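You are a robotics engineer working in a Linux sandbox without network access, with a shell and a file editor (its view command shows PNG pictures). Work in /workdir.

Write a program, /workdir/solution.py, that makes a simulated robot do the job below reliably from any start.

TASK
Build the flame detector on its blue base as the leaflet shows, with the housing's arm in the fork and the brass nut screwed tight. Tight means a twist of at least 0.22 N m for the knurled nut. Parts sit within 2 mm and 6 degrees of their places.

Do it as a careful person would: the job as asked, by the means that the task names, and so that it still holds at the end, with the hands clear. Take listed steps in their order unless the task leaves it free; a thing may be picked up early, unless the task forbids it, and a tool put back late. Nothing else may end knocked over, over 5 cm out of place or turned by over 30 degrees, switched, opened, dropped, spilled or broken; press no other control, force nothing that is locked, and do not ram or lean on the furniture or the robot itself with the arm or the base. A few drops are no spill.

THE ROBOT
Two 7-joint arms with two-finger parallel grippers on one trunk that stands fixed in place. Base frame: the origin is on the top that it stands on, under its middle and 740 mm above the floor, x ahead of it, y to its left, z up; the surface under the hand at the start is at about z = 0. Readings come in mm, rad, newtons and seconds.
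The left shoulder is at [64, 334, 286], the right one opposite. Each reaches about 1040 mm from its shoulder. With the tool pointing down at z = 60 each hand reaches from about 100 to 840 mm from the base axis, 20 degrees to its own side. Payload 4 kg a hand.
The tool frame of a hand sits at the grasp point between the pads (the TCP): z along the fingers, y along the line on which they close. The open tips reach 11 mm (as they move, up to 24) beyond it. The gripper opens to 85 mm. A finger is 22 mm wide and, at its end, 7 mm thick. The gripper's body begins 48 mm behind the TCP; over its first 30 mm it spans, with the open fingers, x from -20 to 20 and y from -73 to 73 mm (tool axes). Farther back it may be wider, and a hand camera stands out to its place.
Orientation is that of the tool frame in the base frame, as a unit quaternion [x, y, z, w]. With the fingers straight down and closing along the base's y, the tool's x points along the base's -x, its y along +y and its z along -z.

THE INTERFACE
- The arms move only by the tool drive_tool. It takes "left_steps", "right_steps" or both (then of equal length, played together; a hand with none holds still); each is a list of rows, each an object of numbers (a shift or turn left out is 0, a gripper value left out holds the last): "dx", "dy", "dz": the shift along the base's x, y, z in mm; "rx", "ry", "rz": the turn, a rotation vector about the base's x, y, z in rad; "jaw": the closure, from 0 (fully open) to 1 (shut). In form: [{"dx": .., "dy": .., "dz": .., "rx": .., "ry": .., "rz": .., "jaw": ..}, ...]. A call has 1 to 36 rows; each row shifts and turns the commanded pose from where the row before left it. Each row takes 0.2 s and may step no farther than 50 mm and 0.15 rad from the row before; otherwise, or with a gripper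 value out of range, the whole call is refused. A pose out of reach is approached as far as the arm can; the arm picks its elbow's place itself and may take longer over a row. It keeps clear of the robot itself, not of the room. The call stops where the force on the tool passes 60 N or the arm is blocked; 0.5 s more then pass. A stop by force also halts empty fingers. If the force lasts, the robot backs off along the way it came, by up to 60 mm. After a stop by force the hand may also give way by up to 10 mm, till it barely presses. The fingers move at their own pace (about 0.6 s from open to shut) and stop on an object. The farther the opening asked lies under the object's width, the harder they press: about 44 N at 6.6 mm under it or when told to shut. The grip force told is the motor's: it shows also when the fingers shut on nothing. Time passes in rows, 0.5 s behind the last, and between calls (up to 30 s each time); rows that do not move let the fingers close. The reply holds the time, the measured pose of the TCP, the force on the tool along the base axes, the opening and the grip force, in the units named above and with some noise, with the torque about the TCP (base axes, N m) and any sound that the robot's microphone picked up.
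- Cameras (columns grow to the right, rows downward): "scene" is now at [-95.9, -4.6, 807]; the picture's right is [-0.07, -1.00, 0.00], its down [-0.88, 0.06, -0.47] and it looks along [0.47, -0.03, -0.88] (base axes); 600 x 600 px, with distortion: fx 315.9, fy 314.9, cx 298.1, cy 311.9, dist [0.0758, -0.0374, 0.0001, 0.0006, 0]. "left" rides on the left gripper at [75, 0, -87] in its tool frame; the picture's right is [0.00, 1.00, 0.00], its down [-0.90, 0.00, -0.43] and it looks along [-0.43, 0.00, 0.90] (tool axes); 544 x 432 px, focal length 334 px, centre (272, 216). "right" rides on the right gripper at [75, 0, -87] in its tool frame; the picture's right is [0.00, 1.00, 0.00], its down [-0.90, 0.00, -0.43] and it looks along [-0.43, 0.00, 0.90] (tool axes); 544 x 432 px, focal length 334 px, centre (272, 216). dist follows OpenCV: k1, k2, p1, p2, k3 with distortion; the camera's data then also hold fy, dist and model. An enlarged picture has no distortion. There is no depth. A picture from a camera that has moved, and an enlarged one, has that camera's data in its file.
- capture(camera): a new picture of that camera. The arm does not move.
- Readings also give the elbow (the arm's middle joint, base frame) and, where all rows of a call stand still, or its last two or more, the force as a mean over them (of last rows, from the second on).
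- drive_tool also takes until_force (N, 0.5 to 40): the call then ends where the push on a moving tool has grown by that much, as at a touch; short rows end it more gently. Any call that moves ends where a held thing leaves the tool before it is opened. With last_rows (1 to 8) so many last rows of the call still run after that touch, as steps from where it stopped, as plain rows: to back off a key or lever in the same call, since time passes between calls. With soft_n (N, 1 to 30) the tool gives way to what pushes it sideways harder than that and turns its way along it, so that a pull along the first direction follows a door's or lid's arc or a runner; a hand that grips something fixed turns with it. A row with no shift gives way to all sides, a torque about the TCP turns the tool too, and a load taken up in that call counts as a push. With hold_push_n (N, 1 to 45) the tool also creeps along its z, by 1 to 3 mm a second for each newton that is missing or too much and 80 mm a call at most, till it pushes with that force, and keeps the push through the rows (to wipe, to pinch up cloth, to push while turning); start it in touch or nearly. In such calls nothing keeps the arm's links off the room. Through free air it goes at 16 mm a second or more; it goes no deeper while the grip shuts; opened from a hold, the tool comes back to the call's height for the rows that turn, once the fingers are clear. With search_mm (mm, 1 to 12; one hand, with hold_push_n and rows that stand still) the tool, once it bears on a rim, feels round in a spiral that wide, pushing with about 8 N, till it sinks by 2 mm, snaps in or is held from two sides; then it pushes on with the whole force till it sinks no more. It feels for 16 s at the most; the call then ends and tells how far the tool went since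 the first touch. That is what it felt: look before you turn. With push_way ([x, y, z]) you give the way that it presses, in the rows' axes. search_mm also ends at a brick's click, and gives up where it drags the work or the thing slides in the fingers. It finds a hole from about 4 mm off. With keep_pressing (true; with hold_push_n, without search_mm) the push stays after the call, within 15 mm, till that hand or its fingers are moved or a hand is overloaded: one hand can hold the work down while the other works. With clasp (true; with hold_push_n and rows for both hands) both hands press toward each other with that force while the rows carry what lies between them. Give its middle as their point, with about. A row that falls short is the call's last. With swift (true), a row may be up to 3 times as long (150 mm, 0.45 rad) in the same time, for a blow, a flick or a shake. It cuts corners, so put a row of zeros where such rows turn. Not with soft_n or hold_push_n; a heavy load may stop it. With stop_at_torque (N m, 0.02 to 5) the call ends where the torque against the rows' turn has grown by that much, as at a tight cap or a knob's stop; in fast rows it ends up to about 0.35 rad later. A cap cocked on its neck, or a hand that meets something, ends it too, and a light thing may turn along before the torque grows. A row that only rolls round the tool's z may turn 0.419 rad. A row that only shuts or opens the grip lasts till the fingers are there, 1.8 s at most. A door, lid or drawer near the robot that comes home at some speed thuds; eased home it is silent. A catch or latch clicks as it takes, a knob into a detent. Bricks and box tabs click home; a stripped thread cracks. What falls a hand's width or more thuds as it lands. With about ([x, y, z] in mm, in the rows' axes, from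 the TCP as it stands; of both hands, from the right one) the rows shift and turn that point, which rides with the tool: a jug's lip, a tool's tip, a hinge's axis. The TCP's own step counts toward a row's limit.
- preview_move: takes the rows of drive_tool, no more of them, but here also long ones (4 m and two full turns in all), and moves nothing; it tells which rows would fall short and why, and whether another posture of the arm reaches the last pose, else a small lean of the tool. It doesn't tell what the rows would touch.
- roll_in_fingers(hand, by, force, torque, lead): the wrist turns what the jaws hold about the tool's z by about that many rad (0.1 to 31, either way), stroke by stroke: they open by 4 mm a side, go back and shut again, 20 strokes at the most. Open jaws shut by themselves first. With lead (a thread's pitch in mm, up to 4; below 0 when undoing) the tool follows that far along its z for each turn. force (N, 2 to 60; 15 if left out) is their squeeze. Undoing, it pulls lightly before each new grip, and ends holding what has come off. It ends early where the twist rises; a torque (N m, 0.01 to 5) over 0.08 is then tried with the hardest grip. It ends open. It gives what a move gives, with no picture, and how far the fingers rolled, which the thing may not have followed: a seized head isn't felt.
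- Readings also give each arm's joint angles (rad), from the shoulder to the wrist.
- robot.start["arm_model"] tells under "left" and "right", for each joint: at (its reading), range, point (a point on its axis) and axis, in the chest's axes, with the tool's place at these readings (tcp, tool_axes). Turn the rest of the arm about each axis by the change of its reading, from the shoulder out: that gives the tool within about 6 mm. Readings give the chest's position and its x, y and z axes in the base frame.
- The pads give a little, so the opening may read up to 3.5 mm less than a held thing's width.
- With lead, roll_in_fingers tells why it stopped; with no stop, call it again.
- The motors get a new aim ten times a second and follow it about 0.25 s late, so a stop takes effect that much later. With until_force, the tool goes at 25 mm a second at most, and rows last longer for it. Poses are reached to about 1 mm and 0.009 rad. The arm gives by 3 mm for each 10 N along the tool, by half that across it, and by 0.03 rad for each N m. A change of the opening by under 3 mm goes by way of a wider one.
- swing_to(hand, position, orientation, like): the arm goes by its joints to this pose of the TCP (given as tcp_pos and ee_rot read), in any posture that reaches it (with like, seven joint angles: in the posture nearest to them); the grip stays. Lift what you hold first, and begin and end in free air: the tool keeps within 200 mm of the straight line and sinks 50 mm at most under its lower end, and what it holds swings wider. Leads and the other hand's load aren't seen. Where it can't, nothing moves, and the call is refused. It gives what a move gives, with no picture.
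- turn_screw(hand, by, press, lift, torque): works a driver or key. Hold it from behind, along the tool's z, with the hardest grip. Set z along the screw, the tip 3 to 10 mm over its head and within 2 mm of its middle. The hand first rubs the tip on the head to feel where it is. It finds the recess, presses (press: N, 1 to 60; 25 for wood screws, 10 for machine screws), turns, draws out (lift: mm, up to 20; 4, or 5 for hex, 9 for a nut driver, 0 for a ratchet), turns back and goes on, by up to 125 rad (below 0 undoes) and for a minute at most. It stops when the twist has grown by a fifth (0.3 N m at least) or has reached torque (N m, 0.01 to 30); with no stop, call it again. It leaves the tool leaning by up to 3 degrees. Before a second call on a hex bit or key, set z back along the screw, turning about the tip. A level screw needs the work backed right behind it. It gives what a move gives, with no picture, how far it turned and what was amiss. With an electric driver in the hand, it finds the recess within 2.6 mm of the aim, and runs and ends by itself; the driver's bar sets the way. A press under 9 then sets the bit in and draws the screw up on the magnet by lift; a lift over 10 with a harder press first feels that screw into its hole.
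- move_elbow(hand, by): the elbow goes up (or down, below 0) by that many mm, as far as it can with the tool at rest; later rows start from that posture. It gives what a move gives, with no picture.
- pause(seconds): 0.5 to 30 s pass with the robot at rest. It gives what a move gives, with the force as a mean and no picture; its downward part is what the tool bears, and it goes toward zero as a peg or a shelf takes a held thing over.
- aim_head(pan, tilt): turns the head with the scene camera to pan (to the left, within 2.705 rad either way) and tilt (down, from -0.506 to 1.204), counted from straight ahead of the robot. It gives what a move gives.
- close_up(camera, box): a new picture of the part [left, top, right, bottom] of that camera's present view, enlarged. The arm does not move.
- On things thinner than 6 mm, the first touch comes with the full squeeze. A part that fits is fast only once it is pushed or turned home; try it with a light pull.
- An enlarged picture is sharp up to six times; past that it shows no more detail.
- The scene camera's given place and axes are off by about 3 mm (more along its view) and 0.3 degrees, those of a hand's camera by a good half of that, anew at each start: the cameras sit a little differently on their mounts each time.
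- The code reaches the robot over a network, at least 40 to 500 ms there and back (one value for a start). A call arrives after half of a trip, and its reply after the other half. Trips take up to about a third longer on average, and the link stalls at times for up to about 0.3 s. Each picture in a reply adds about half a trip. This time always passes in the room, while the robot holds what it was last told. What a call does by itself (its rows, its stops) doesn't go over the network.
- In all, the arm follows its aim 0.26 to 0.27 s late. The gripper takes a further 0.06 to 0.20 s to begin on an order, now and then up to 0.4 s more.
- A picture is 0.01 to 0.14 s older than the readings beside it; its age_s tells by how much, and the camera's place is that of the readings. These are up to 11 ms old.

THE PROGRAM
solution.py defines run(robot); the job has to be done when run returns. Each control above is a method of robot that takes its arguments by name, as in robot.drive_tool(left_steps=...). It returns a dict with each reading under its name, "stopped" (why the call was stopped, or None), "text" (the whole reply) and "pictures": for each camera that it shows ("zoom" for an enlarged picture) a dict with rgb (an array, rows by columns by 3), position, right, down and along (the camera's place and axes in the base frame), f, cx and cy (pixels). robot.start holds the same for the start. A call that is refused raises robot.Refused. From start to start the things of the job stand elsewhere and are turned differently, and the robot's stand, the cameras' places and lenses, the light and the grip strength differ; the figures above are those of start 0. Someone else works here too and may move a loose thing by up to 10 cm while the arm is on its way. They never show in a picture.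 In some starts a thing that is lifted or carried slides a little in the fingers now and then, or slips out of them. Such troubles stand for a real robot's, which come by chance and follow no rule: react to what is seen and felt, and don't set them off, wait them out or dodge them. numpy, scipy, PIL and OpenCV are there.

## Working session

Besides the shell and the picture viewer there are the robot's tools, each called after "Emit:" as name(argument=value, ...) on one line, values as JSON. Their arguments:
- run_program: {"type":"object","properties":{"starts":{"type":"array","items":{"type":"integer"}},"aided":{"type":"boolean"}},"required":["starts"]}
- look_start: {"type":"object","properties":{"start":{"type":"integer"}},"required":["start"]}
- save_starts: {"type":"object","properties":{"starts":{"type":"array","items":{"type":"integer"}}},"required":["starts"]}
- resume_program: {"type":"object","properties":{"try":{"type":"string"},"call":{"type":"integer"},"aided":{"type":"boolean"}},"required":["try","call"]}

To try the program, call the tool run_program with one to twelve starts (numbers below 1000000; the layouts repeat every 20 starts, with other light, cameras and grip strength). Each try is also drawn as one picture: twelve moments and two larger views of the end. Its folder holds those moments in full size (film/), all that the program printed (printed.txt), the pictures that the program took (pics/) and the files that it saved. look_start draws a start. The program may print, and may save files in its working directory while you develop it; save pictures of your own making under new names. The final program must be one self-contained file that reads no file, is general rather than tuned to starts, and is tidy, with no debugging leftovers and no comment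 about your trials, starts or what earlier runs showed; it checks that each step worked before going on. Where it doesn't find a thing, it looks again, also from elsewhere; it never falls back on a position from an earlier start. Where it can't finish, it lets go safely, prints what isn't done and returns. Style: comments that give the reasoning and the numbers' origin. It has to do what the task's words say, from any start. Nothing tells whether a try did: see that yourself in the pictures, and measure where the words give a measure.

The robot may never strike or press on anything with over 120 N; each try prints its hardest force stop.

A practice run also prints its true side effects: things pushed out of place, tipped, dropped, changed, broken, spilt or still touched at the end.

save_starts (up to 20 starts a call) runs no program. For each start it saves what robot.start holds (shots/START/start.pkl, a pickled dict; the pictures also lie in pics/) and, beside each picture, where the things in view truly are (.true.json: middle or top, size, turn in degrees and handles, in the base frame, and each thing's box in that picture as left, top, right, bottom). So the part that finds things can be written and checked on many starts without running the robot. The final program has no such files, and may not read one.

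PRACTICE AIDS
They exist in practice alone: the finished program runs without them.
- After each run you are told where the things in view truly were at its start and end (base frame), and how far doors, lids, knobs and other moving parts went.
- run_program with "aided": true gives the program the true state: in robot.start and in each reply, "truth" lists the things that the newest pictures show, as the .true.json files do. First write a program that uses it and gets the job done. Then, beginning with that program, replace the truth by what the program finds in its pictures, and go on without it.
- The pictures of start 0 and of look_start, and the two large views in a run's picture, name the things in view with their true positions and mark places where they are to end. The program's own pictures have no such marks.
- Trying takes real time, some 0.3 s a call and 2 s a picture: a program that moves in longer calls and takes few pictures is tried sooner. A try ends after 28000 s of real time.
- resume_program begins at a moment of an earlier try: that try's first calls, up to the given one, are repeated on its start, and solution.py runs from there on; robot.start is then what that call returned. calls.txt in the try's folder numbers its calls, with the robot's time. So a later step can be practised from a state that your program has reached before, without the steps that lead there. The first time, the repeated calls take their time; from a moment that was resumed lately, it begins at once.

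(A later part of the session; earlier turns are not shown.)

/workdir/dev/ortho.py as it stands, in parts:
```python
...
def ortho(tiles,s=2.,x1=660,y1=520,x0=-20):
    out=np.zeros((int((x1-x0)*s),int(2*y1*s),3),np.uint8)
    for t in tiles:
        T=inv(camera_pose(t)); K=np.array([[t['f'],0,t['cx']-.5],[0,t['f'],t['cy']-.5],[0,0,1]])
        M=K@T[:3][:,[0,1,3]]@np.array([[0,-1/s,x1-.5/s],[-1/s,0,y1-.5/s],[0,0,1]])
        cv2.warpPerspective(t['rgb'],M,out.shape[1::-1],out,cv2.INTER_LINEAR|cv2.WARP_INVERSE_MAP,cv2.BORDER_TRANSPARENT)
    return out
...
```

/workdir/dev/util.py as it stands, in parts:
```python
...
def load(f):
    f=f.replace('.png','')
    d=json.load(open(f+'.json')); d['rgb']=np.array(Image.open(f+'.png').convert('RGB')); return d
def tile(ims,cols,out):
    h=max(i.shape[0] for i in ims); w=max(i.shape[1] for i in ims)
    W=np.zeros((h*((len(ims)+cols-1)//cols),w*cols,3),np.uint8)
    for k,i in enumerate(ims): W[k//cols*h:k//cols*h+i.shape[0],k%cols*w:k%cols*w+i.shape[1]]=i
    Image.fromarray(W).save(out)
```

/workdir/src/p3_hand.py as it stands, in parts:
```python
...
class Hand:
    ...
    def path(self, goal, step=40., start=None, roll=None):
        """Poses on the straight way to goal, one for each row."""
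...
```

```bash
cd /workdir; cat dev/geom.py dev/meas2.py dev/util.py dev/ortho.py dev/mont.py; ls -la runs/009_start20 runs/004_start0 runs/010_start30; ls pics start0/pics shots/0 shots/0/pics; nproc; free -g
```

```text
import numpy as np, cv2
from scipy.spatial.transform import Rotation as Rot

def pose(R=np.eye(3), p=(0, 0, 0)):
    T = np.eye(4); T[:3, :3] = R; T[:3, 3] = p
    return T
def turn(v): return Rot.from_rotvec(np.asarray(v, float)).as_matrix()
def rz(a): return turn((0, 0, a))
def inv(T): return pose(T[:3, :3].T, -T[:3, :3].T @ T[:3, 3])
def apply(T, P): return np.asarray(P, float) @ T[:3, :3].T + T[:3, 3]
def twist(x): return pose(turn(x[3:]), x[:3])
def unit(v): return v / np.linalg.norm(v, axis=-1, keepdims=True)

def line(a, b, gap):
    a, b = np.asarray(a, float), np.asarray(b, float)
    n = max(1, int(round(np.linalg.norm(b - a) / gap)))
    return a + np.outer((np.arange(n) + .5) / n, b - a), np.tile(unit(b - a), (n, 1))

class Round:
    def __init__(self, profile, at=np.eye(4), soft=()):
        self.rz, self.at, self.back, self.soft = np.array(profile, float), at, inv(at), soft
        self.z0 = self.rz[:, 1].min()
        cells = np.round((self.rz - (0, self.z0)) * 10).astype(np.int32) + (0, 1)
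        self.solid = np.zeros(cells.max(0)[::-1] + 2, np.uint8)
        cv2.fillPoly(self.solid, [cells], 1)
        self.solid = cv2.erode(self.solid, np.ones((3, 3), np.uint8))
    def holds(self, P):
        P = apply(self.back, P)
        r = np.minimum(np.hypot(P[..., 0], P[..., 1]) * 10 + .5, self.solid.shape[1] - 1).astype(int)
        z = np.clip((P[..., 2] - self.z0) * 10 + 1.5, 0, self.solid.shape[0] - 1).astype(int)
        return self.solid[z, r] > 0
    def edges(self, eye, gap):
        eye = apply(self.back, eye); out = []
        for i, ((r, z), (r2, z2)) in enumerate(zip(self.rz, np.roll(self.rz, -1, 0))):
            if r > 0 and i not in self.soft:
                a = np.linspace(0, 2 * np.pi, max(8, int(2 * np.pi * r / gap)), endpoint=False)
                c, s = np.cos(a), np.sin(a)
                out.append((np.c_[r * c, r * s, z + 0 * a], np.c_[-s, c, 0 * a]))
            if z2 - z > 1.4 and r + r2 > 0:
                k = (r + (r2 - r) / (z2 - z) * (eye[2] - z)) / max(np.hypot(*eye[:2]), 1e-6)
                if abs(k) < .98:
                    for a in np.arctan2(eye[1], eye[0]) + np.arccos(k) * np.array([-1, 1]):
                        c, s = np.cos(a), np.sin(a)
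                        out.append(line((r * c, r * s, z), (r2 * c, r2 * s, z2), gap))
        return [(apply(self.at, P), D @ self.at[:3, :3].T) for P, D in out]

class Prism:
    def __init__(self, corners, z0, z1, at=np.eye(4)):
        self.xy, self.z0, self.z1, self.at, self.back = np.array(corners, float), z0, z1, at, inv(at)
        side = np.roll(self.xy, -1, 0) - self.xy
        self.normals = unit(np.c_[side[:, 1], -side[:, 0]])
        self.reach = (self.normals * self.xy).sum(1)
    def holds(self, P):
        P = apply(self.back, P)
        inside = (P[..., 2] > self.z0 + .1) & (P[..., 2] < self.z1 - .1)
        for (a, b), d in zip(self.normals, self.reach):
            inside &= a * P[..., 0] + b * P[..., 1] < d - .1
        return inside
    def edges(self, eye, gap):
        out = []
        for a, b in zip(self.xy, np.roll(self.xy, -1, 0)):
            out += [line((*a, z), (*b, z), gap) for z in (self.z0, self.z1)]
            out.append(line((*a, self.z0), (*a, self.z1), gap))
        return [(apply(self.at, P), D @ self.at[:3, :3].T) for P, D in out]

def block(x0, x1, y0, y1, z0, z1, at=np.eye(4)):
    return Prism([(x0, y0), (x1, y0), (x1, y1), (x0, y1)], z0, z1, at)

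RAY = 0.45 + np.cumsum(np.r_[0, np.linspace(.4, 2.6, 44)])
def visible(pieces, eye, gap):
    out = [e for piece in pieces for e in piece.edges(eye, gap)]
    P, D = (np.vstack(x) for x in zip(*out))
    ID = np.concatenate([np.full(len(e[0]), i) for i, e in enumerate(out)])
    way = unit(eye - P)
    S = P[:, None] + way[:, None] * RAY[:, None]
    hidden = np.zeros(len(P), bool)
    for piece in pieces:
        hidden |= piece.holds(S).any(1)
    return P[~hidden], D[~hidden], ID[~hidden]

class View:
    def __init__(self, pic, fix=np.eye(4)):
        self.rgb = pic['rgb']
        R = np.array([pic['right'], pic['down'], pic['along']], float).T
        u, _, vt = np.linalg.svd(R)
        self.given = pose(u @ vt, pic['position'])
        self.T = self.given @ fix
        self.f, self.c = pic['f'], np.array([pic['cx'], pic['cy']])
    def project(self, P):
        q = apply(inv(self.T), P)
        return self.c + self.f * q[..., :2] / q[..., 2:]

    def gradients(self):
        if not hasattr(self, '_g'):
            im = cv2.GaussianBlur(np.log(self.rgb.astype(np.float32) + 25), (0, 0), 1.0)
            gx, gy = (cv2.Sobel(im, cv2.CV_32F, a, b, ksize=3) / 8 for a, b in ((1, 0), (0, 1)))
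            self._g = gx, gy
            self.grain = max(.004, 2.5 * float(np.median(np.sqrt((gx ** 2 + gy ** 2).mean(2)))))
        return self._g
    def hits(self, uv, n, reach, keep=3):
        """Edges of the picture along the normal n of each point: their offsets and strengths."""
        gx, gy = self.gradients()
        d = np.arange(-np.ceil(reach) - 1, np.ceil(reach) + 2)
        t = n[:, ::-1] * (-1, 1)
        X = Y = 0
        for slide in (-1.5, 0, 1.5):
            at = (uv[:, None] + n[:, None] * d[:, None] + t[:, None] * slide - .5).astype(np.float32)
            X = X + cv2.remap(gx, at, None, cv2.INTER_LINEAR) / 3
            Y = Y + cv2.remap(gy, at, None, cv2.INTER_LINEAR) / 3
        across = np.sqrt(((X * n[:, :1, None] + Y * n[:, 1:, None]) ** 2).mean(2))
        along = np.sqrt(((X * t[:, :1, None] + Y * t[:, 1:, None]) ** 2).mean(2))
        a, b, c = across[:, :-2], across[:, 1:-1], across[:, 2:]
        clean = np.maximum(b - 1.5 * along[:, 1:-1], 0)
        s = np.where((b > a) & (b >= c), clean ** 2 / (clean ** 2 + self.grain ** 2), 0)
        off = d[1:-1] + np.clip(.5 * (a - c) / np.minimum(a - 2 * b + c, -1e-9), -.5, .5)
        best = np.argsort(-s, 1)[:, :keep]
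        return np.take_along_axis(off, best, 1), np.take_along_axis(s, best, 1)
import sys; sys.path.insert(0,'/workdir/dev')
from meas import *
import pickle
FW=1
def allpts(pieces,eye,gap):
    out=[e for piece in pieces for e in piece.edges(eye,gap)]
    return [np.vstack(x) for x in zip(*out)]
def vismask(pieces,eye,P):
    S=P[:,None]+unit(eye-P)[:,None]*RAY[:,None]; h=np.zeros(len(P),bool)
    for pc in pieces: h|=pc.holds(S).any(1)
    return ~h
def shift_search(v,pieces,T,R=45):
    P,D,_=visible(pieces,apply(inv(T),v.T[:3,3]),1.); uv=v.project(apply(T,P)); t=unit(v.project(apply(T,P+D*.05))-uv); n=t[:,::-1]*(1,-1)
    off,s=v.hits(uv,n,R,8); best=(-1,0)
    for dx in range(-R,R+1,2):
        for dy in range(-R,R+1,2):
            sc=(s*np.exp(-(off-(n@(dx,dy))[:,None])**2/18)).max(1).sum()
            if sc>best[0]: best=(sc,(dx,dy))
    return np.array(best[1],float)
def joint(items,G,free,sched,fix0=None,verbose=True,prior=.6):
    """items: list of dict(name,T,views=[(view,cam)],dof) ; params: geometry, poses, camera fixes, per-view shifts"""
    keys=[('g',n,k) for n in free for k in free[n]]
    for i,it in enumerate(items):
        keys+=[('p',i,j) for j in it['dof']]
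        for j in range(len(it['views'])): keys+=[('s',(i,j),a) for a in range(2)]
    cams=sorted({c for it in items for _,c in it['views']})
    keys+=[('c',c,j) for c in cams for j in range(7)]
    X={k:0. for k in keys}
    if fix0:
        for c in cams:
            for j in range(6): X['c',c,j]=fix0[c][j]
    for i,it in enumerate(items):
        for j,(v,c) in enumerate(it['views']):
            if it.get('search',1):
                if fix0: v.T=v.given@twist(np.array(fix0[c]))
                X['s',(i,j),0],X['s',(i,j),1]=shift_search(v,MOD[it['name']](G[it['name']]),it['T'])
    def state(X,i,j,eye=None):
        it=items[i]; v,c=it['views'][j]; n=it['name']
        pcs=MOD[n]({k:G[n][k]+X.get(('g',n,k),0) for k in G[n]})
        T=it['T']@twist(np.array([X.get(('p',i,a),0) for a in range(6)]))
        v.T=v.given@twist(np.array([X['c',c,a] for a in range(6)]))
        v.f=v.__dict__.setdefault('f0',v.f)*(1+X['c',c,6]*FW)
        if eye is None: eye=apply(inv(T),v.T[:3,3])
        P,D=allpts(pcs,eye,it.get('gap',1.013))
        uv=v.project(apply(T,P))+(X['s',(i,j),0],X['s',(i,j),1])
        return pcs,T,eye,P,D,uv
    for sig,shw in sched:
        rows=[]
        for i,it in enumerate(items):
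            for j,(v,c) in enumerate(it['views']):
                pcs,T,eye,P,D,uv=state(X,i,j)
                m=vismask(pcs,eye,P)&(uv>3).all(1)&(uv<(np.array(v.rgb.shape[1::-1])-3)).all(1)
                t=unit(v.project(apply(T,P+D*.05))-v.project(apply(T,P)))[m]; n=t[:,::-1]*(1,-1)
                off,s=v.hits(uv[m],n,3*sig+1,4)
                J=np.zeros((m.sum(),len(keys)))
                for a,k in enumerate(keys):
                    if (k[0]=='g' and k[1]==it['name']) or (k[0]=='p' and k[1]==i) or (k[0]=='s' and k[1]==(i,j)) or (k[0]=='c' and k[1]==c):
                        for e in (1e-5,-1e-5):
                            Y=dict(X); Y[k]+=e; u2=state(Y,i,j,eye)[5]
                            if len(u2)==len(uv): J[:,a]=((u2-uv)[m]*n).sum(1)/e; break
                rows.append((J,off,s))
        J,off,s=(np.vstack(x) for x in zip(*rows))
        pw=np.array([{'g':1/prior**2,'p':(1/2**2 if k[2] in(0,1,2) else 1/.05**2),'s':shw,'c':(1/1.5**2 if k[2] in (0,1,2) else 1/.003**2)}[k[0]] for k in keys])*10
        x0=np.array([X[k] for k in keys]); dx=np.zeros(len(keys))
        for _ in range(12):
            r=off-(J@dx)[:,None]; w=s*np.exp(-r**2/2/sig**2); w/=w.sum(1,keepdims=True)+.15
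            W=w.sum(1)/sig**2; dx=np.linalg.solve(J.T@(J*W[:,None])+np.diag(pw),J.T@((w*off).sum(1)/sig**2)-pw*x0)
        for k,d in zip(keys,dx): X[k]+=d
        if verbose: print(sig,'rms',np.sqrt((w*r**2).sum()/w.sum()).round(2),'match',w.sum(1).mean().round(2))
    ims=[]
    for n in free: print(n,{k:round(float(G[n][k]+X.get(('g',n,k),0)),2) for k in G[n]})
    for c in cams: print(c,np.round([X['c',c,j] for j in range(7)],4).tolist())
    for i,it in enumerate(items):
        for j,(v,c) in enumerate(it['views']):
            pcs,T,eye,P,D,uv=state(X,i,j); v.c=v.c+(X['s',(i,j),0],X['s',(i,j),1]); ims.append(overlay(v,pcs,T))
        print(it['name'],T[:3,3].round(2),np.degrees(Rot.from_matrix(T[:3,:3]).as_rotvec()).round(2),[np.round([X['s',(i,j),a] for a in (0,1)],1).tolist() for j in range(len(it['views']))])
    return X,ims
MOD=dict(base=base,jet=jet,ring=ring,tube=tube,chim=chim,nut=nut,hous=hous)
if __name__=='__main__':
    d='runs/003_start0/pics/%03d_zoom'
    L=[('jet',(430,-246,0),5,(6,11)),('ring',(421,-157,0),0,(16,21)),('tube',(372,-9,0),0,(25,30)),('base',(244,19,0),-64,(35,36,41,42)),('hous',(278,225.5,8),-90,(50,55)),('nut',(350,165,8),0,(59,64)),('chim',(495,269,0),-117,(69,74))]
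    G['base'].update(px=41,lx=47,ly0=-50,ly1=-37,bw=28,R=26.5); G['hous'].update(al=51,gl=58.5)
    items=[dict(name=n,T=pose(rz(np.radians(y)),p),dof=(0,1,5) if n in('jet','base','hous','chim') else (0,1),views=[(View(load(d%k)),'r' if k<45 else 'l') for k in ks]) for n,p,y,ks in L]
    X,ims=joint(items,G,{n:list(G[n]) for n in G},[(5,1e-4),(4,1e-4),(3,1e-4),(3,1e-3),(2,1e-2),(2,.1),(1.5,.3),(1,.3),(1,.3)])
    tile([cv2.resize(i,None,fx=.75,fy=.75,interpolation=cv2.INTER_AREA) for i in ims],4,'m.png')
import json, numpy as np, cv2
from PIL import Image
def load(f):
    f=f.replace('.png','')
    d=json.load(open(f+'.json')); d['rgb']=np.array(Image.open(f+'.png').convert('RGB')); return d
def tile(ims,cols,out):
    h=max(i.shape[0] for i in ims); w=max(i.shape[1] for i in ims)
    W=np.zeros((h*((len(ims)+cols-1)//cols),w*cols,3),np.uint8)
    for k,i in enumerate(ims): W[k//cols*h:k//cols*h+i.shape[0],k%cols*w:k%cols*w+i.shape[1]]=i
    Image.fromarray(W).save(out)
import sys; sys.path.insert(0,'/workdir/dev')
exec(open('/workdir/src/p1_shapes.py').read()); exec(open('/workdir/src/p3_hand.py').read())
import pickle
from util import *
def ortho(tiles,s=2.,x1=660,y1=520,x0=-20):
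    out=np.zeros((int((x1-x0)*s),int(2*y1*s),3),np.uint8)
    for t in tiles:
        T=inv(camera_pose(t)); K=np.array([[t['f'],0,t['cx']-.5],[0,t['f'],t['cy']-.5],[0,0,1]])
        M=K@T[:3][:,[0,1,3]]@np.array([[0,-1/s,x1-.5/s],[-1/s,0,y1-.5/s],[0,0,1]])
        cv2.warpPerspective(t['rgb'],M,out.shape[1::-1],out,cv2.INTER_LINEAR|cv2.WARP_INVERSE_MAP,cv2.BORDER_TRANSPARENT)
    return out
if __name__=='__main__':
    o=pickle.load(open(sys.argv[1],'rb')); Image.fromarray(cv2.resize(ortho(o['tiles']),None,fx=.75,fy=.75,interpolation=cv2.INTER_AREA)).save('m.png')
import sys
from PIL import Image, ImageDraw
out,cols,w=sys.argv[1],int(sys.argv[2]),int(sys.argv[3]); fs=sys.argv[4:]
ims=[Image.open(f).convert('RGB') for f in fs]
ims=[im.resize((w,int(im.height*w/im.width)),Image.LANCZOS) for im in ims]
h=max(im.height for im in ims)
W=Image.new('RGB',(cols*w,h*((len(ims)+cols-1)//cols)))
for i,(f,im) in enumerate(zip(fs,ims)):
    ImageDraw.Draw(im).text((3,3),'/'.join(f.split('/')[-3::2])[-30:],fill=(255,255,0))
    W.paste(im,((i%cols)*w,(i//cols)*h))
W.save(out)
runs/004_start0:
total 32248
drwxr-xr-x  2 agent agent     4096 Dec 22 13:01 .
drwxr-xr-x 31 agent agent     4096 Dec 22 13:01 ..
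-rw-r--r--  1 agent agent     4026 Jan  1  1970 calls.txt
-rw-r--r--  1 agent agent  1129739 Jan  1  1970 film.png
-rw-r--r--  1 agent agent 31850669 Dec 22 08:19 log.pkl
-rw-r--r--  1 agent agent    16560 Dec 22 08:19 printed.txt
-rw-r--r--  1 agent agent     2478 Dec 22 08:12 solution.py

runs/009_start20:
total 22460
drwxr-xr-x  2 agent agent     4096 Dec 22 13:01 .
drwxr-xr-x 31 agent agent     4096 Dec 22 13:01 ..
-rw-r--r--  1 agent agent     1156 Jan  1  1970 calls.txt
-rw-r--r--  1 agent agent  1128034 Jan  1  1970 film.png
-rw-r--r--  1 agent agent 21829033 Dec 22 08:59 over.pkl
-rw-r--r--  1 agent agent        0 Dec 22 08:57 printed.txt
-rw-r--r--  1 agent agent    22173 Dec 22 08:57 solution.py

runs/010_start30:
total 22472
drwxr-xr-x  2 agent agent     4096 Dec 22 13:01 .
drwxr-xr-x 31 agent agent     4096 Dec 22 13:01 ..
-rw-r--r--  1 agent agent     1157 Jan  1  1970 calls.txt
-rw-r--r--  1 agent agent  1138449 Jan  1  1970 film.png
-rw-r--r--  1 agent agent 21830681 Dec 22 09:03 over.pkl
-rw-r--r--  1 agent agent      620 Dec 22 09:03 printed.txt
-rw-r--r--  1 agent agent    22173 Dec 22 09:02 solution.py
pics:

shots/0:
pics
start.pkl

shots/0/pics:
000_left.json
000_left.png
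000_left.true.json
000_right.json
000_right.png
000_right.true.json
000_scene.json
000_scene.png
000_scene.true.json

start0/pics:
000_left.json
000_left.png
000_right.json
000_right.png
000_scene.json
000_scene.png
2
               total        used        free      shared  buff/cache   available
Mem:               3           0           3           0           0           3
Swap:              0           0           0
```

View /workdir/start0/pics/000_scene.png

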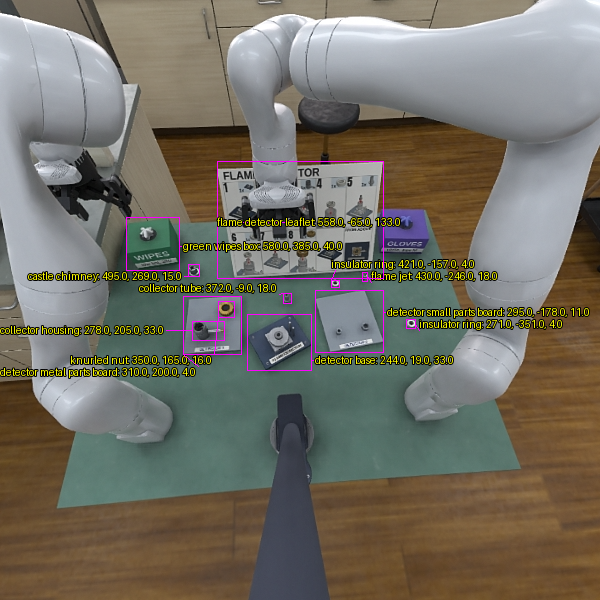

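View /workdir/m.png

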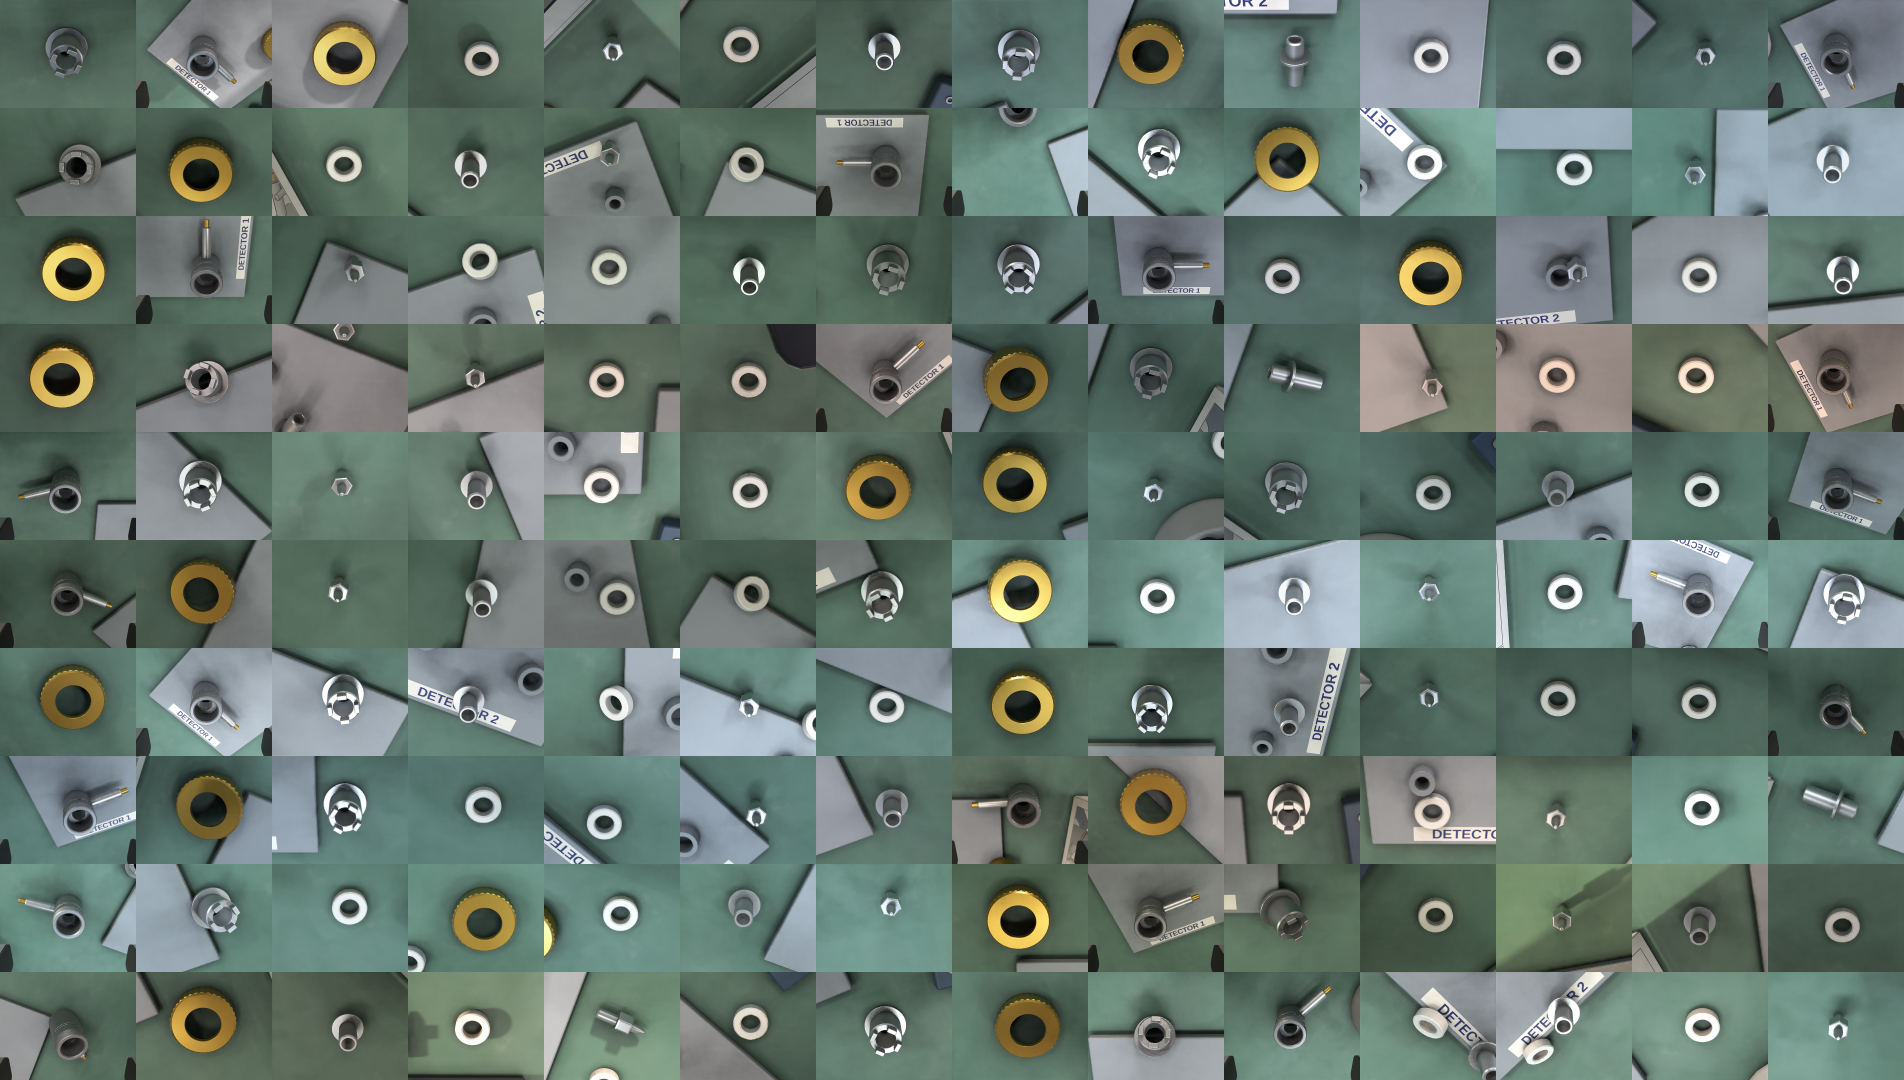

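```bash
cd /workdir; cat > dev/data.py <<'E'
import glob,pickle
RUNS=sorted(glob.glob('/workdir/runs/009_start*')+glob.glob('/workdir/runs/010_start*'),key=lambda r:int(r.split('start')[1])%20)
def over(k): return pickle.load(open(RUNS[k]+'/over.pkl','rb'))
E
cat > /tmp/a.py <<'E'
import sys; sys.path.insert(0,'/workdir/dev')
from ortho import *
from data import *
ims=[]
for k in range(20):
    o=over(k)
    print(k,' | '.join('%s %d,%d %d'%(t['name'].split()[-1][:4]+t['name'].split()[-2][:1],*t['centre'][:2],t['yaw']) for t in o['things'] if max(t['size'])>100 and t['centre'][1]<600 and t['centre'][0]<800))
    if k in (1,5,8,13,16,19): ims.append(cv2.resize(ortho(o['tiles']),None,fx=.45,fy=.45,interpolation=cv2.INTER_AREA))
tile(ims,2,'m.png')
print(o['things'][:3]); print({k:v for k,v in o['tiles'][0].items() if k!='rgb'}); print({k:v for k,v in o['wide'].items() if k!='rgb'})
E
python3 /tmp/a.py
```

```text
0 based 244,19 -64 | boxw 580,385 -82 | cartg 580,-385 -96
1 based 199,57 80 | boxw 480,435 -82 | cartg 480,-335 -96 | boarp 210,250 -90
2 based 268,24 90 | boxw 530,435 -82 | cartg 530,-335 -96 | boarp 260,250 -90
3 based 337,-68 -100 | boarp 310,-250 -90 | cartg 580,-435 -96 | boxw 580,335 -82
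4 based 282,-96 -106 | boarp 309,-291 -92 | cartg 580,-485 -96
5 based 364,2 -104 | boxw 580,385 -82 | cartg 580,-385 -96 | boarp 297,-218 -83
6 based 277,-23 -112 | cartg 530,-435 -96 | boxw 530,335 -82 | boarp 260,-250 -90
7 based 270,71 16 | boxw 530,435 -82 | cartg 530,-335 -96 | boarp 260,250 -90
8 based 178,-27 -93 | boxw 480,385 -82 | cartg 480,-385 -96
9 based 217,-75 80 | boarp 360,-250 -90
10 based 204,34 -17 | boxw 530,435 -82 | cartg 530,-335 -96 | boarp 260,250 -90
11 based 232,-14 162 | boxw 480,385 -82 | cartg 480,-385 -96
12 based 366,46 2 | boxw 580,385 -82 | cartg 580,-385 -96
13 based 334,33 94 | boxw 580,385 -82 | boarp 295,-223 -99 | cartg 580,-385 -96
14 based 355,-75 -14 | boarp 310,-250 -90 | cartg 580,-435 -96 | boxw 580,335 -82
15 based 303,-72 102 | cartg 530,-435 -96 | boxw 530,335 -82 | boarp 254,-249 -90
16 based 154,89 14 | boxw 480,485 -82 | boarp 210,300 -90 | cartg 480,-285 -96
17 based 351,-37 7 | boxw 580,385 -82 | cartg 580,-385 -96
18 based 237,32 -154 | boxw 480,435 -82 | cartg 480,-335 -96 | boarp 210,250 -90
19 based 252,99 -96 | boarp 310,300 -90 | boxw 580,485 -82
[{'name': 'detector base', 'centre': [252.0, 99.0, 33.0], 'size': [140.0, 110.0, 66.0], 'yaw': -96.0, 'tilt': 0, 'foot_top_z': [0.0, 66.0], 'done': 1}, {'name': 'flame jet', 'centre': [315.0, -208.0, 6.0], 'size': [12.0, 14.0, 35.0], 'yaw': 95.0, 'tilt': 90, 'foot_top_z': [0.0, 12.0], 'done': 1}, {'name': 'collector housing', 'centre': [429.0, 359.0, 23.0], 'size': [75.0, 34.0, 50.0], 'yaw': -42.0, 'tilt': 17, 'foot_top_z': [-12.0, 59.0], 'done': 1}]
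{'position': array([-1.006e+02,  1.000e-01,  8.028e+02]), 'right': array([ 9.e-04, -1.e+00,  0.e+00]), 'down': array([-9.135e-01, -8.000e-04, -4.068e-01]), 'along': array([ 4.068e-01,  4.000e-04, -9.135e-01]), 'f': 1600.8, 'cx': -457.3, 'cy': -16.0, 'age_s': 0.035}
{'position': array([-1.006e+02,  1.000e-01,  8.028e+02]), 'right': array([ 9.e-04, -1.e+00,  0.e+00]), 'down': array([-9.135e-01, -8.000e-04, -4.068e-01]), 'along': array([ 4.068e-01,  4.000e-04, -9.135e-01]), 'f': 293.0, 'cx': 298.1, 'cy': 311.9, 'fy': 292.0, 'dist': array([ 0.0758, -0.0374,  0.0001,  0.0006,  0.    ]), 'model': 'radial', 'age_s': 0.018}
```

View /workdir/m.png

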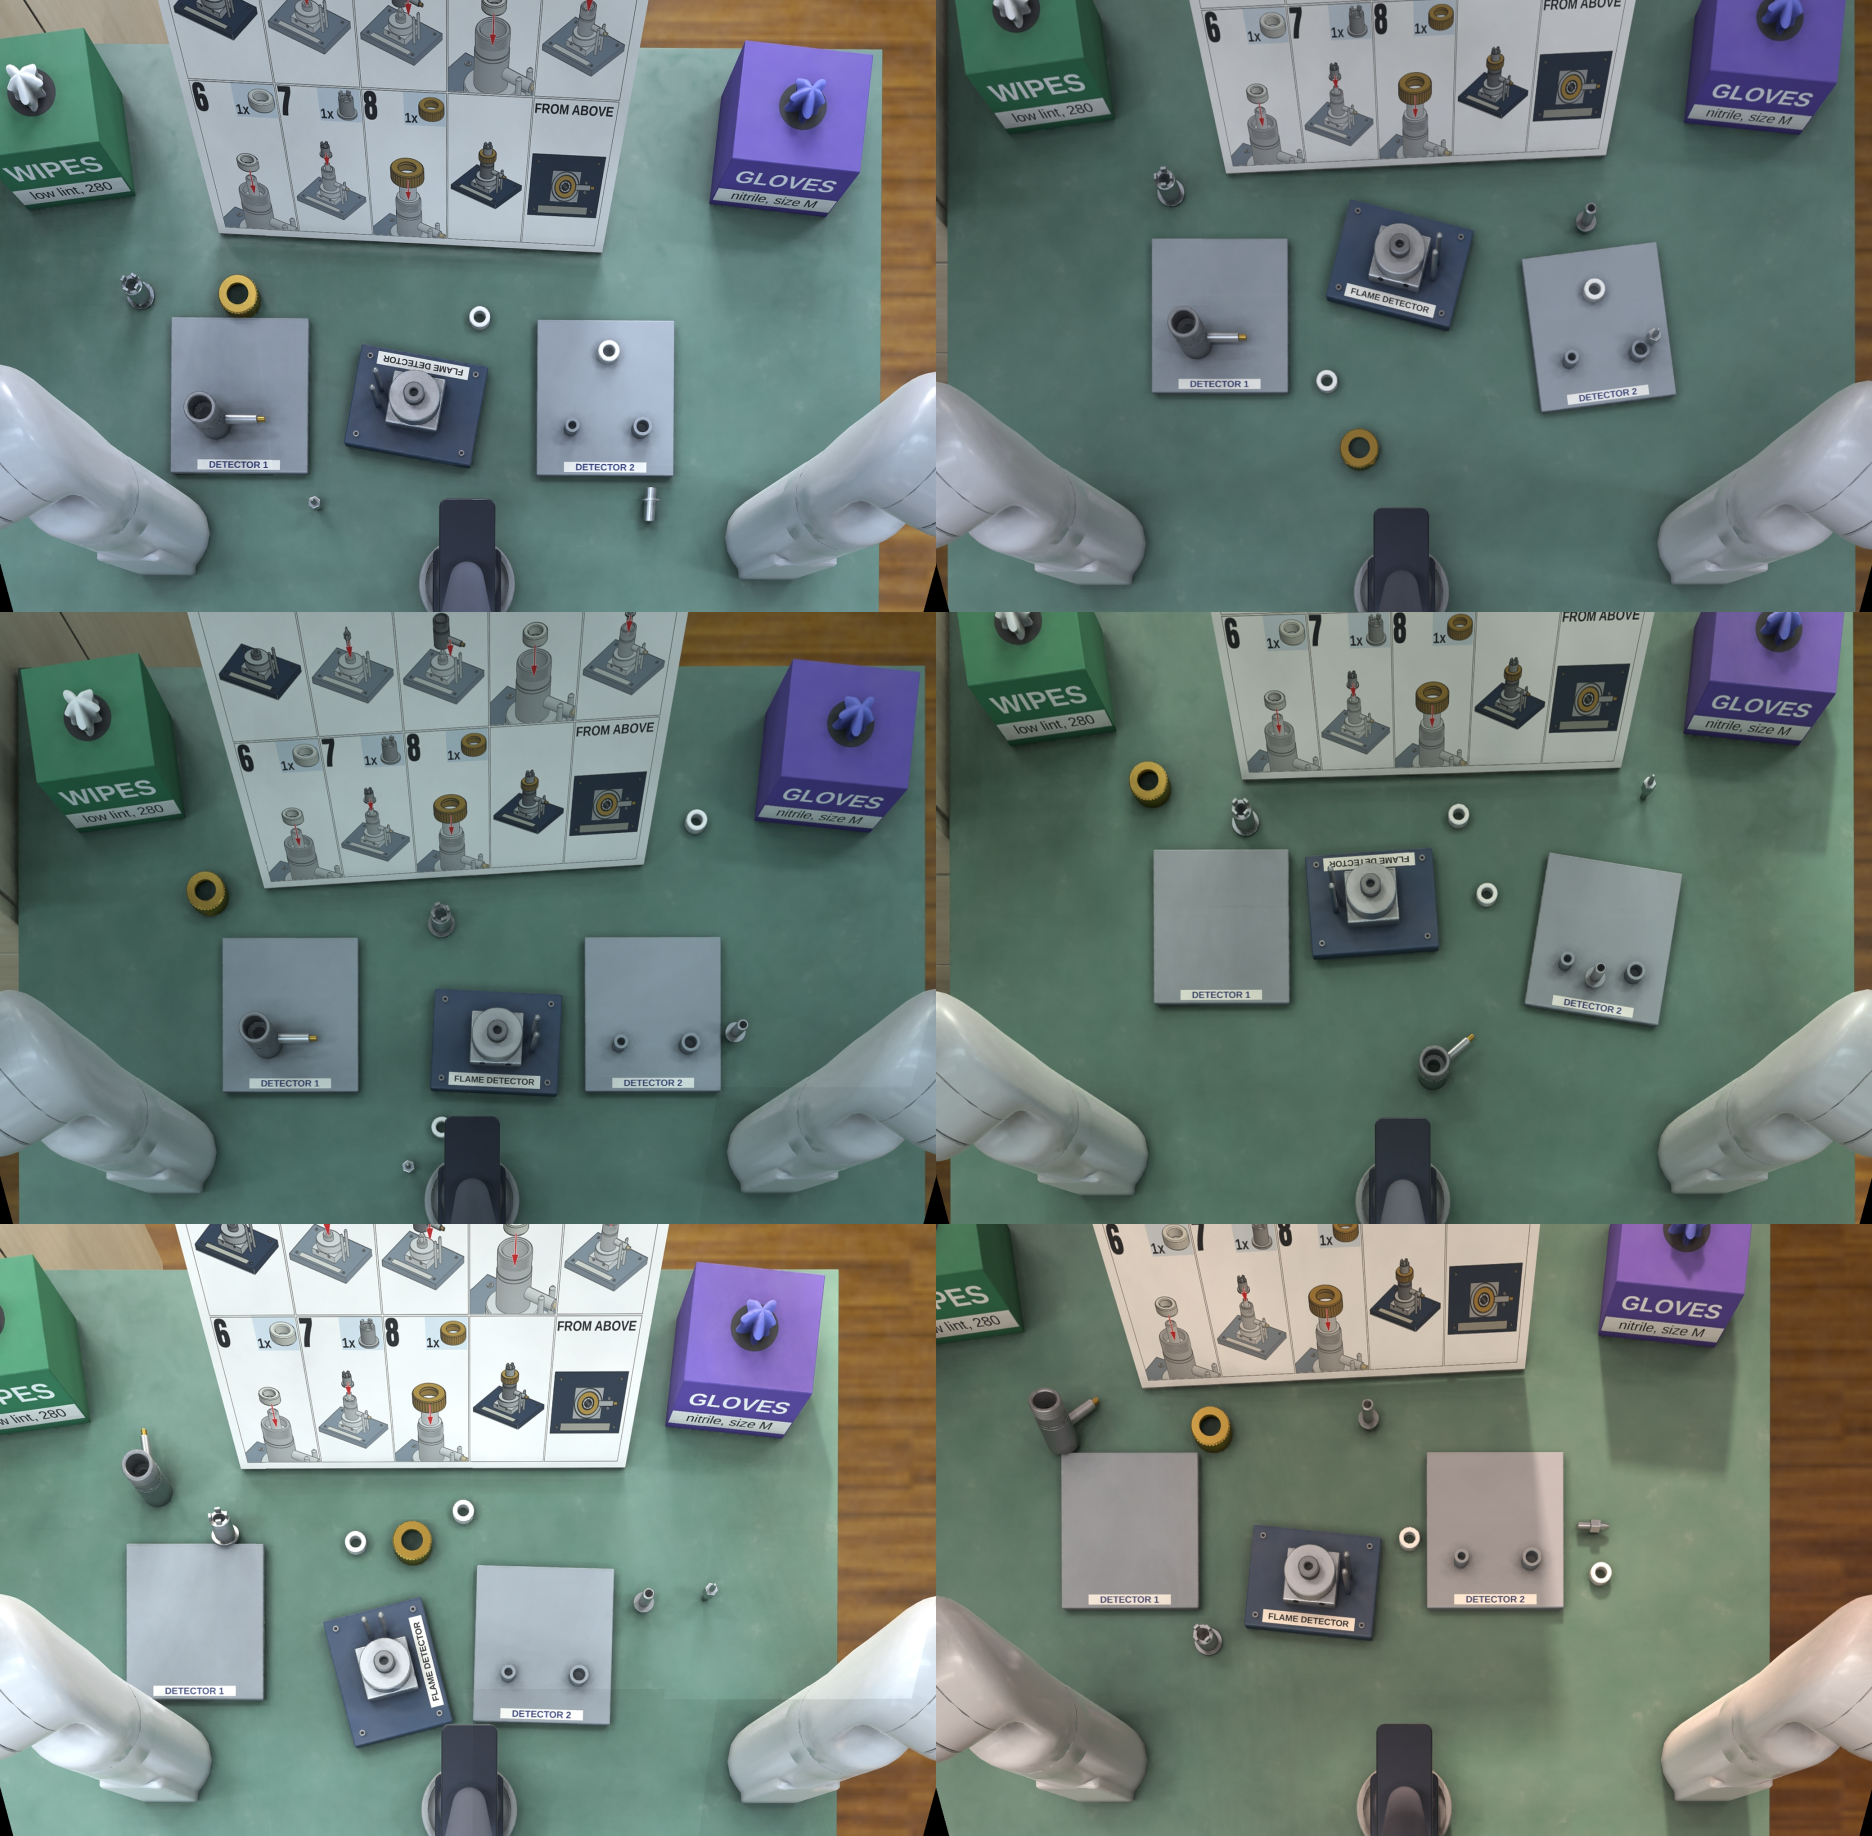

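```bash
cd /workdir
cat > /tmp/a.py <<'E'
import sys; sys.path.insert(0,'/workdir/dev')
from ortho import *
from data import *
o=over(1); m=ortho(o['tiles'],s=3.)
for t in o['things']: print(t)
for t in o['truth']: print('W',t['name'],t.get('centre'),t.get('size'),t.get('yaw'))
tile([m[int(340*3):int(550*3),int(570*3):int(780*3)], cv2.resize(o['wide']['rgb'],(630,630)), m[int(80*3):int(290*3),int(220*3):int(430*3)]],3,'m.png')
E
python3 /tmp/a.py | cut -c1-170
```

```text
{'name': 'detector base', 'centre': [199.0, 57.0, 33.0], 'size': [140.0, 110.0, 66.0], 'yaw': 80.0, 'tilt': 0, 'foot_top_z': [0.0, 66.0], 'done': 1}
{'name': 'flame jet', 'centre': [89.0, 164.0, 18.0], 'size': [12.0, 14.0, 35.0], 'yaw': -159.0, 'tilt': 0, 'foot_top_z': [0.0, 35.0], 'done': 1}
{'name': 'collector housing', 'centre': [178.0, 255.0, 33.0], 'size': [75.0, 34.0, 50.0], 'yaw': -90.0, 'tilt': 0, 'foot_top_z': [8.0, 58.0], 'done': 1}
{'name': 'insulator ring', 'centre': [258.0, -152.0, 12.0], 'size': [23.0, 23.0, 8.0], 'yaw': -134.0, 'tilt': 0, 'foot_top_z': [8.0, 16.0], 'done': 1}
{'name': 'collector tube', 'centre': [93.0, -199.0, 9.0], 'size': [22.0, 21.0, 36.0], 'yaw': -56.0, 'tilt': 103, 'foot_top_z': [-8.0, 27.0], 'done': 1}
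{'name': 'insulator ring', 'centre': [298.0, -12.0, 4.0], 'size': [23.0, 23.0, 8.0], 'yaw': -80.0, 'tilt': 0, 'foot_top_z': [0.0, 8.0], 'done': 1}
{'name': 'castle chimney', 'centre': [321.0, 361.0, 15.0], 'size': [30.0, 30.0, 29.0], 'yaw': 60.0, 'tilt': 0, 'foot_top_z': [0.0, 29.0], 'done': 1}
{'name': 'knurled nut', 'centre': [317.0, 250.0, 8.0], 'size': [42.0, 42.0, 15.0], 'yaw': 3.0, 'tilt': 0, 'foot_top_z': [0.0, 15.0], 'done': 1}
{'name': 'green wipes box', 'centre': [480.0, 435.0, 40.0], 'size': [120.0, 115.0, 80.0], 'yaw': -82.0, 'tilt': 0, 'foot_top_z': [0.0, 80.0]}
{'name': 'purple glove carton', 'centre': [480.0, -335.0, 35.0], 'size': [130.0, 120.0, 70.0], 'yaw': -96.0, 'tilt': 0, 'foot_top_z': [0.0, 70.0]}
{'name': 'detector metal parts board', 'centre': [210.0, 250.0, 4.0], 'size': [150.0, 170.0, 8.0], 'yaw': -90.0, 'tilt': 0, 'foot_top_z': [0.0, 8.0]}
W detector base [199.0, 57.0, 33.0] [140.0, 110.0, 66.0] 80.0
W flame jet [89.0, 164.0, 18.0] [12.0, 14.0, 35.0] -159.0
W collector housing [178.0, 255.0, 33.0] [75.0, 34.0, 50.0] -90.0
W insulator ring [258.0, -152.0, 12.0] [23.0, 23.0, 8.0] -134.0
W collector tube [93.0, -199.0, 9.0] [22.0, 21.0, 36.0] -56.0
W insulator ring [298.0, -12.0, 4.0] [23.0, 23.0, 8.0] -80.0
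W castle chimney [321.0, 361.0, 15.0] [30.0, 30.0, 29.0] 60.0
W knurled nut [317.0, 250.0, 8.0] [42.0, 42.0, 15.0] 3.0
W green wipes box [480.0, 435.0, 40.0] [120.0, 115.0, 80.0] -82.0
W purple glove carton [480.0, -335.0, 35.0] [130.0, 120.0, 70.0] -96.0
W detector metal parts board [210.0, 250.0, 4.0] [150.0, 170.0, 8.0] -90.0
```

View /workdir/m.png

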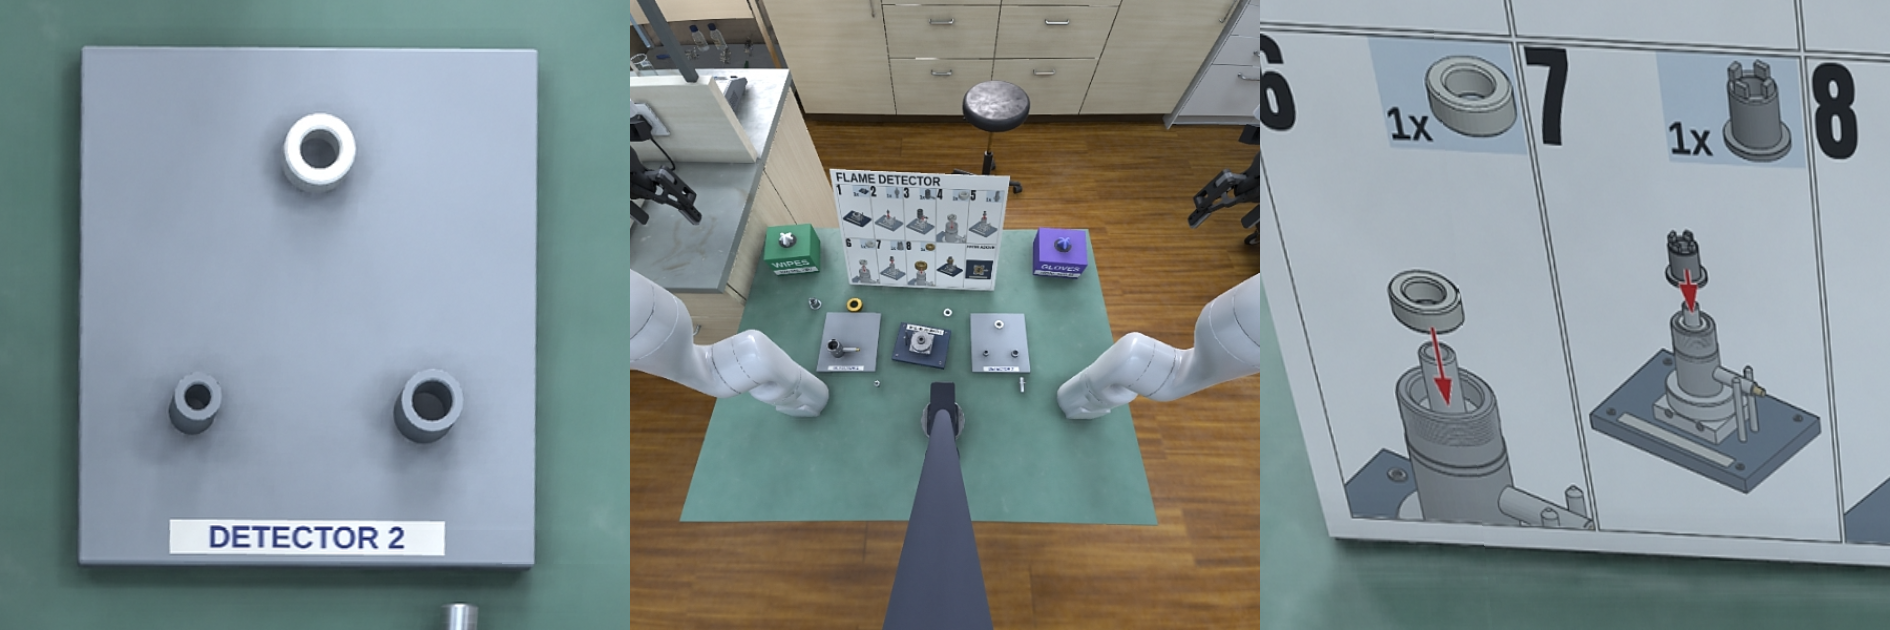

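```bash
cd /workdir; sed -i "s/score=-np.inf/score=-99./" src/p4_vision.py; time python3 dev/t_look.py
```

```text
 1 jet      sh 0.67 sc  58.0 tilt   0/  0 lat 2.0 depth   7.5 0.3s
 3 housing  sh 0.48 sc  70.6 tilt  88/  0 lat 20.2 depth  13.1 0.6s
 4 ring     sh 0.62 sc  62.4 tilt  20/ 36 lat 2.0 depth   4.3 0.2s
 6 tube     sh 0.00 sc -99.0 tilt   0/  0 lat 19.0 depth   5.6 0.1s
11 tube     sh 0.80 sc 122.2 tilt   0/  0 lat 2.9 depth   5.6 0.2s
19 jet      sh 0.39 sc   4.7 tilt  86/ 90 lat 3.4 depth  -2.8 0.3s
castle chimney share [73.4 74.4 78.3 81.2] score [191.2 195.5 206.8 238.6] t 0.9
collector tube share [ 0.  68.3 80.3 84.8] score [-99.  112.6 123.2 133.3] t 0.2
flame jet share [39.  65.3 69.6 80.4] score [ 4.7 49.4 58.1 75.9] t 0.3
housing share [47.5 59.3 68.3 72.3] score [ 70.6 167.9 225.5 258. ] t 0.8
insulator ring share [62.2 72.7 80.8 86.7] score [ 62.4 111.1 126.7 152.4] t 0.2
knurled nut share [71.3 76.  81.6 87.3] score [129.8 135.5 168.9 183.4] t 0.2
real	0m30.415s
user	0m54.402s
sys	0m0.615s
```

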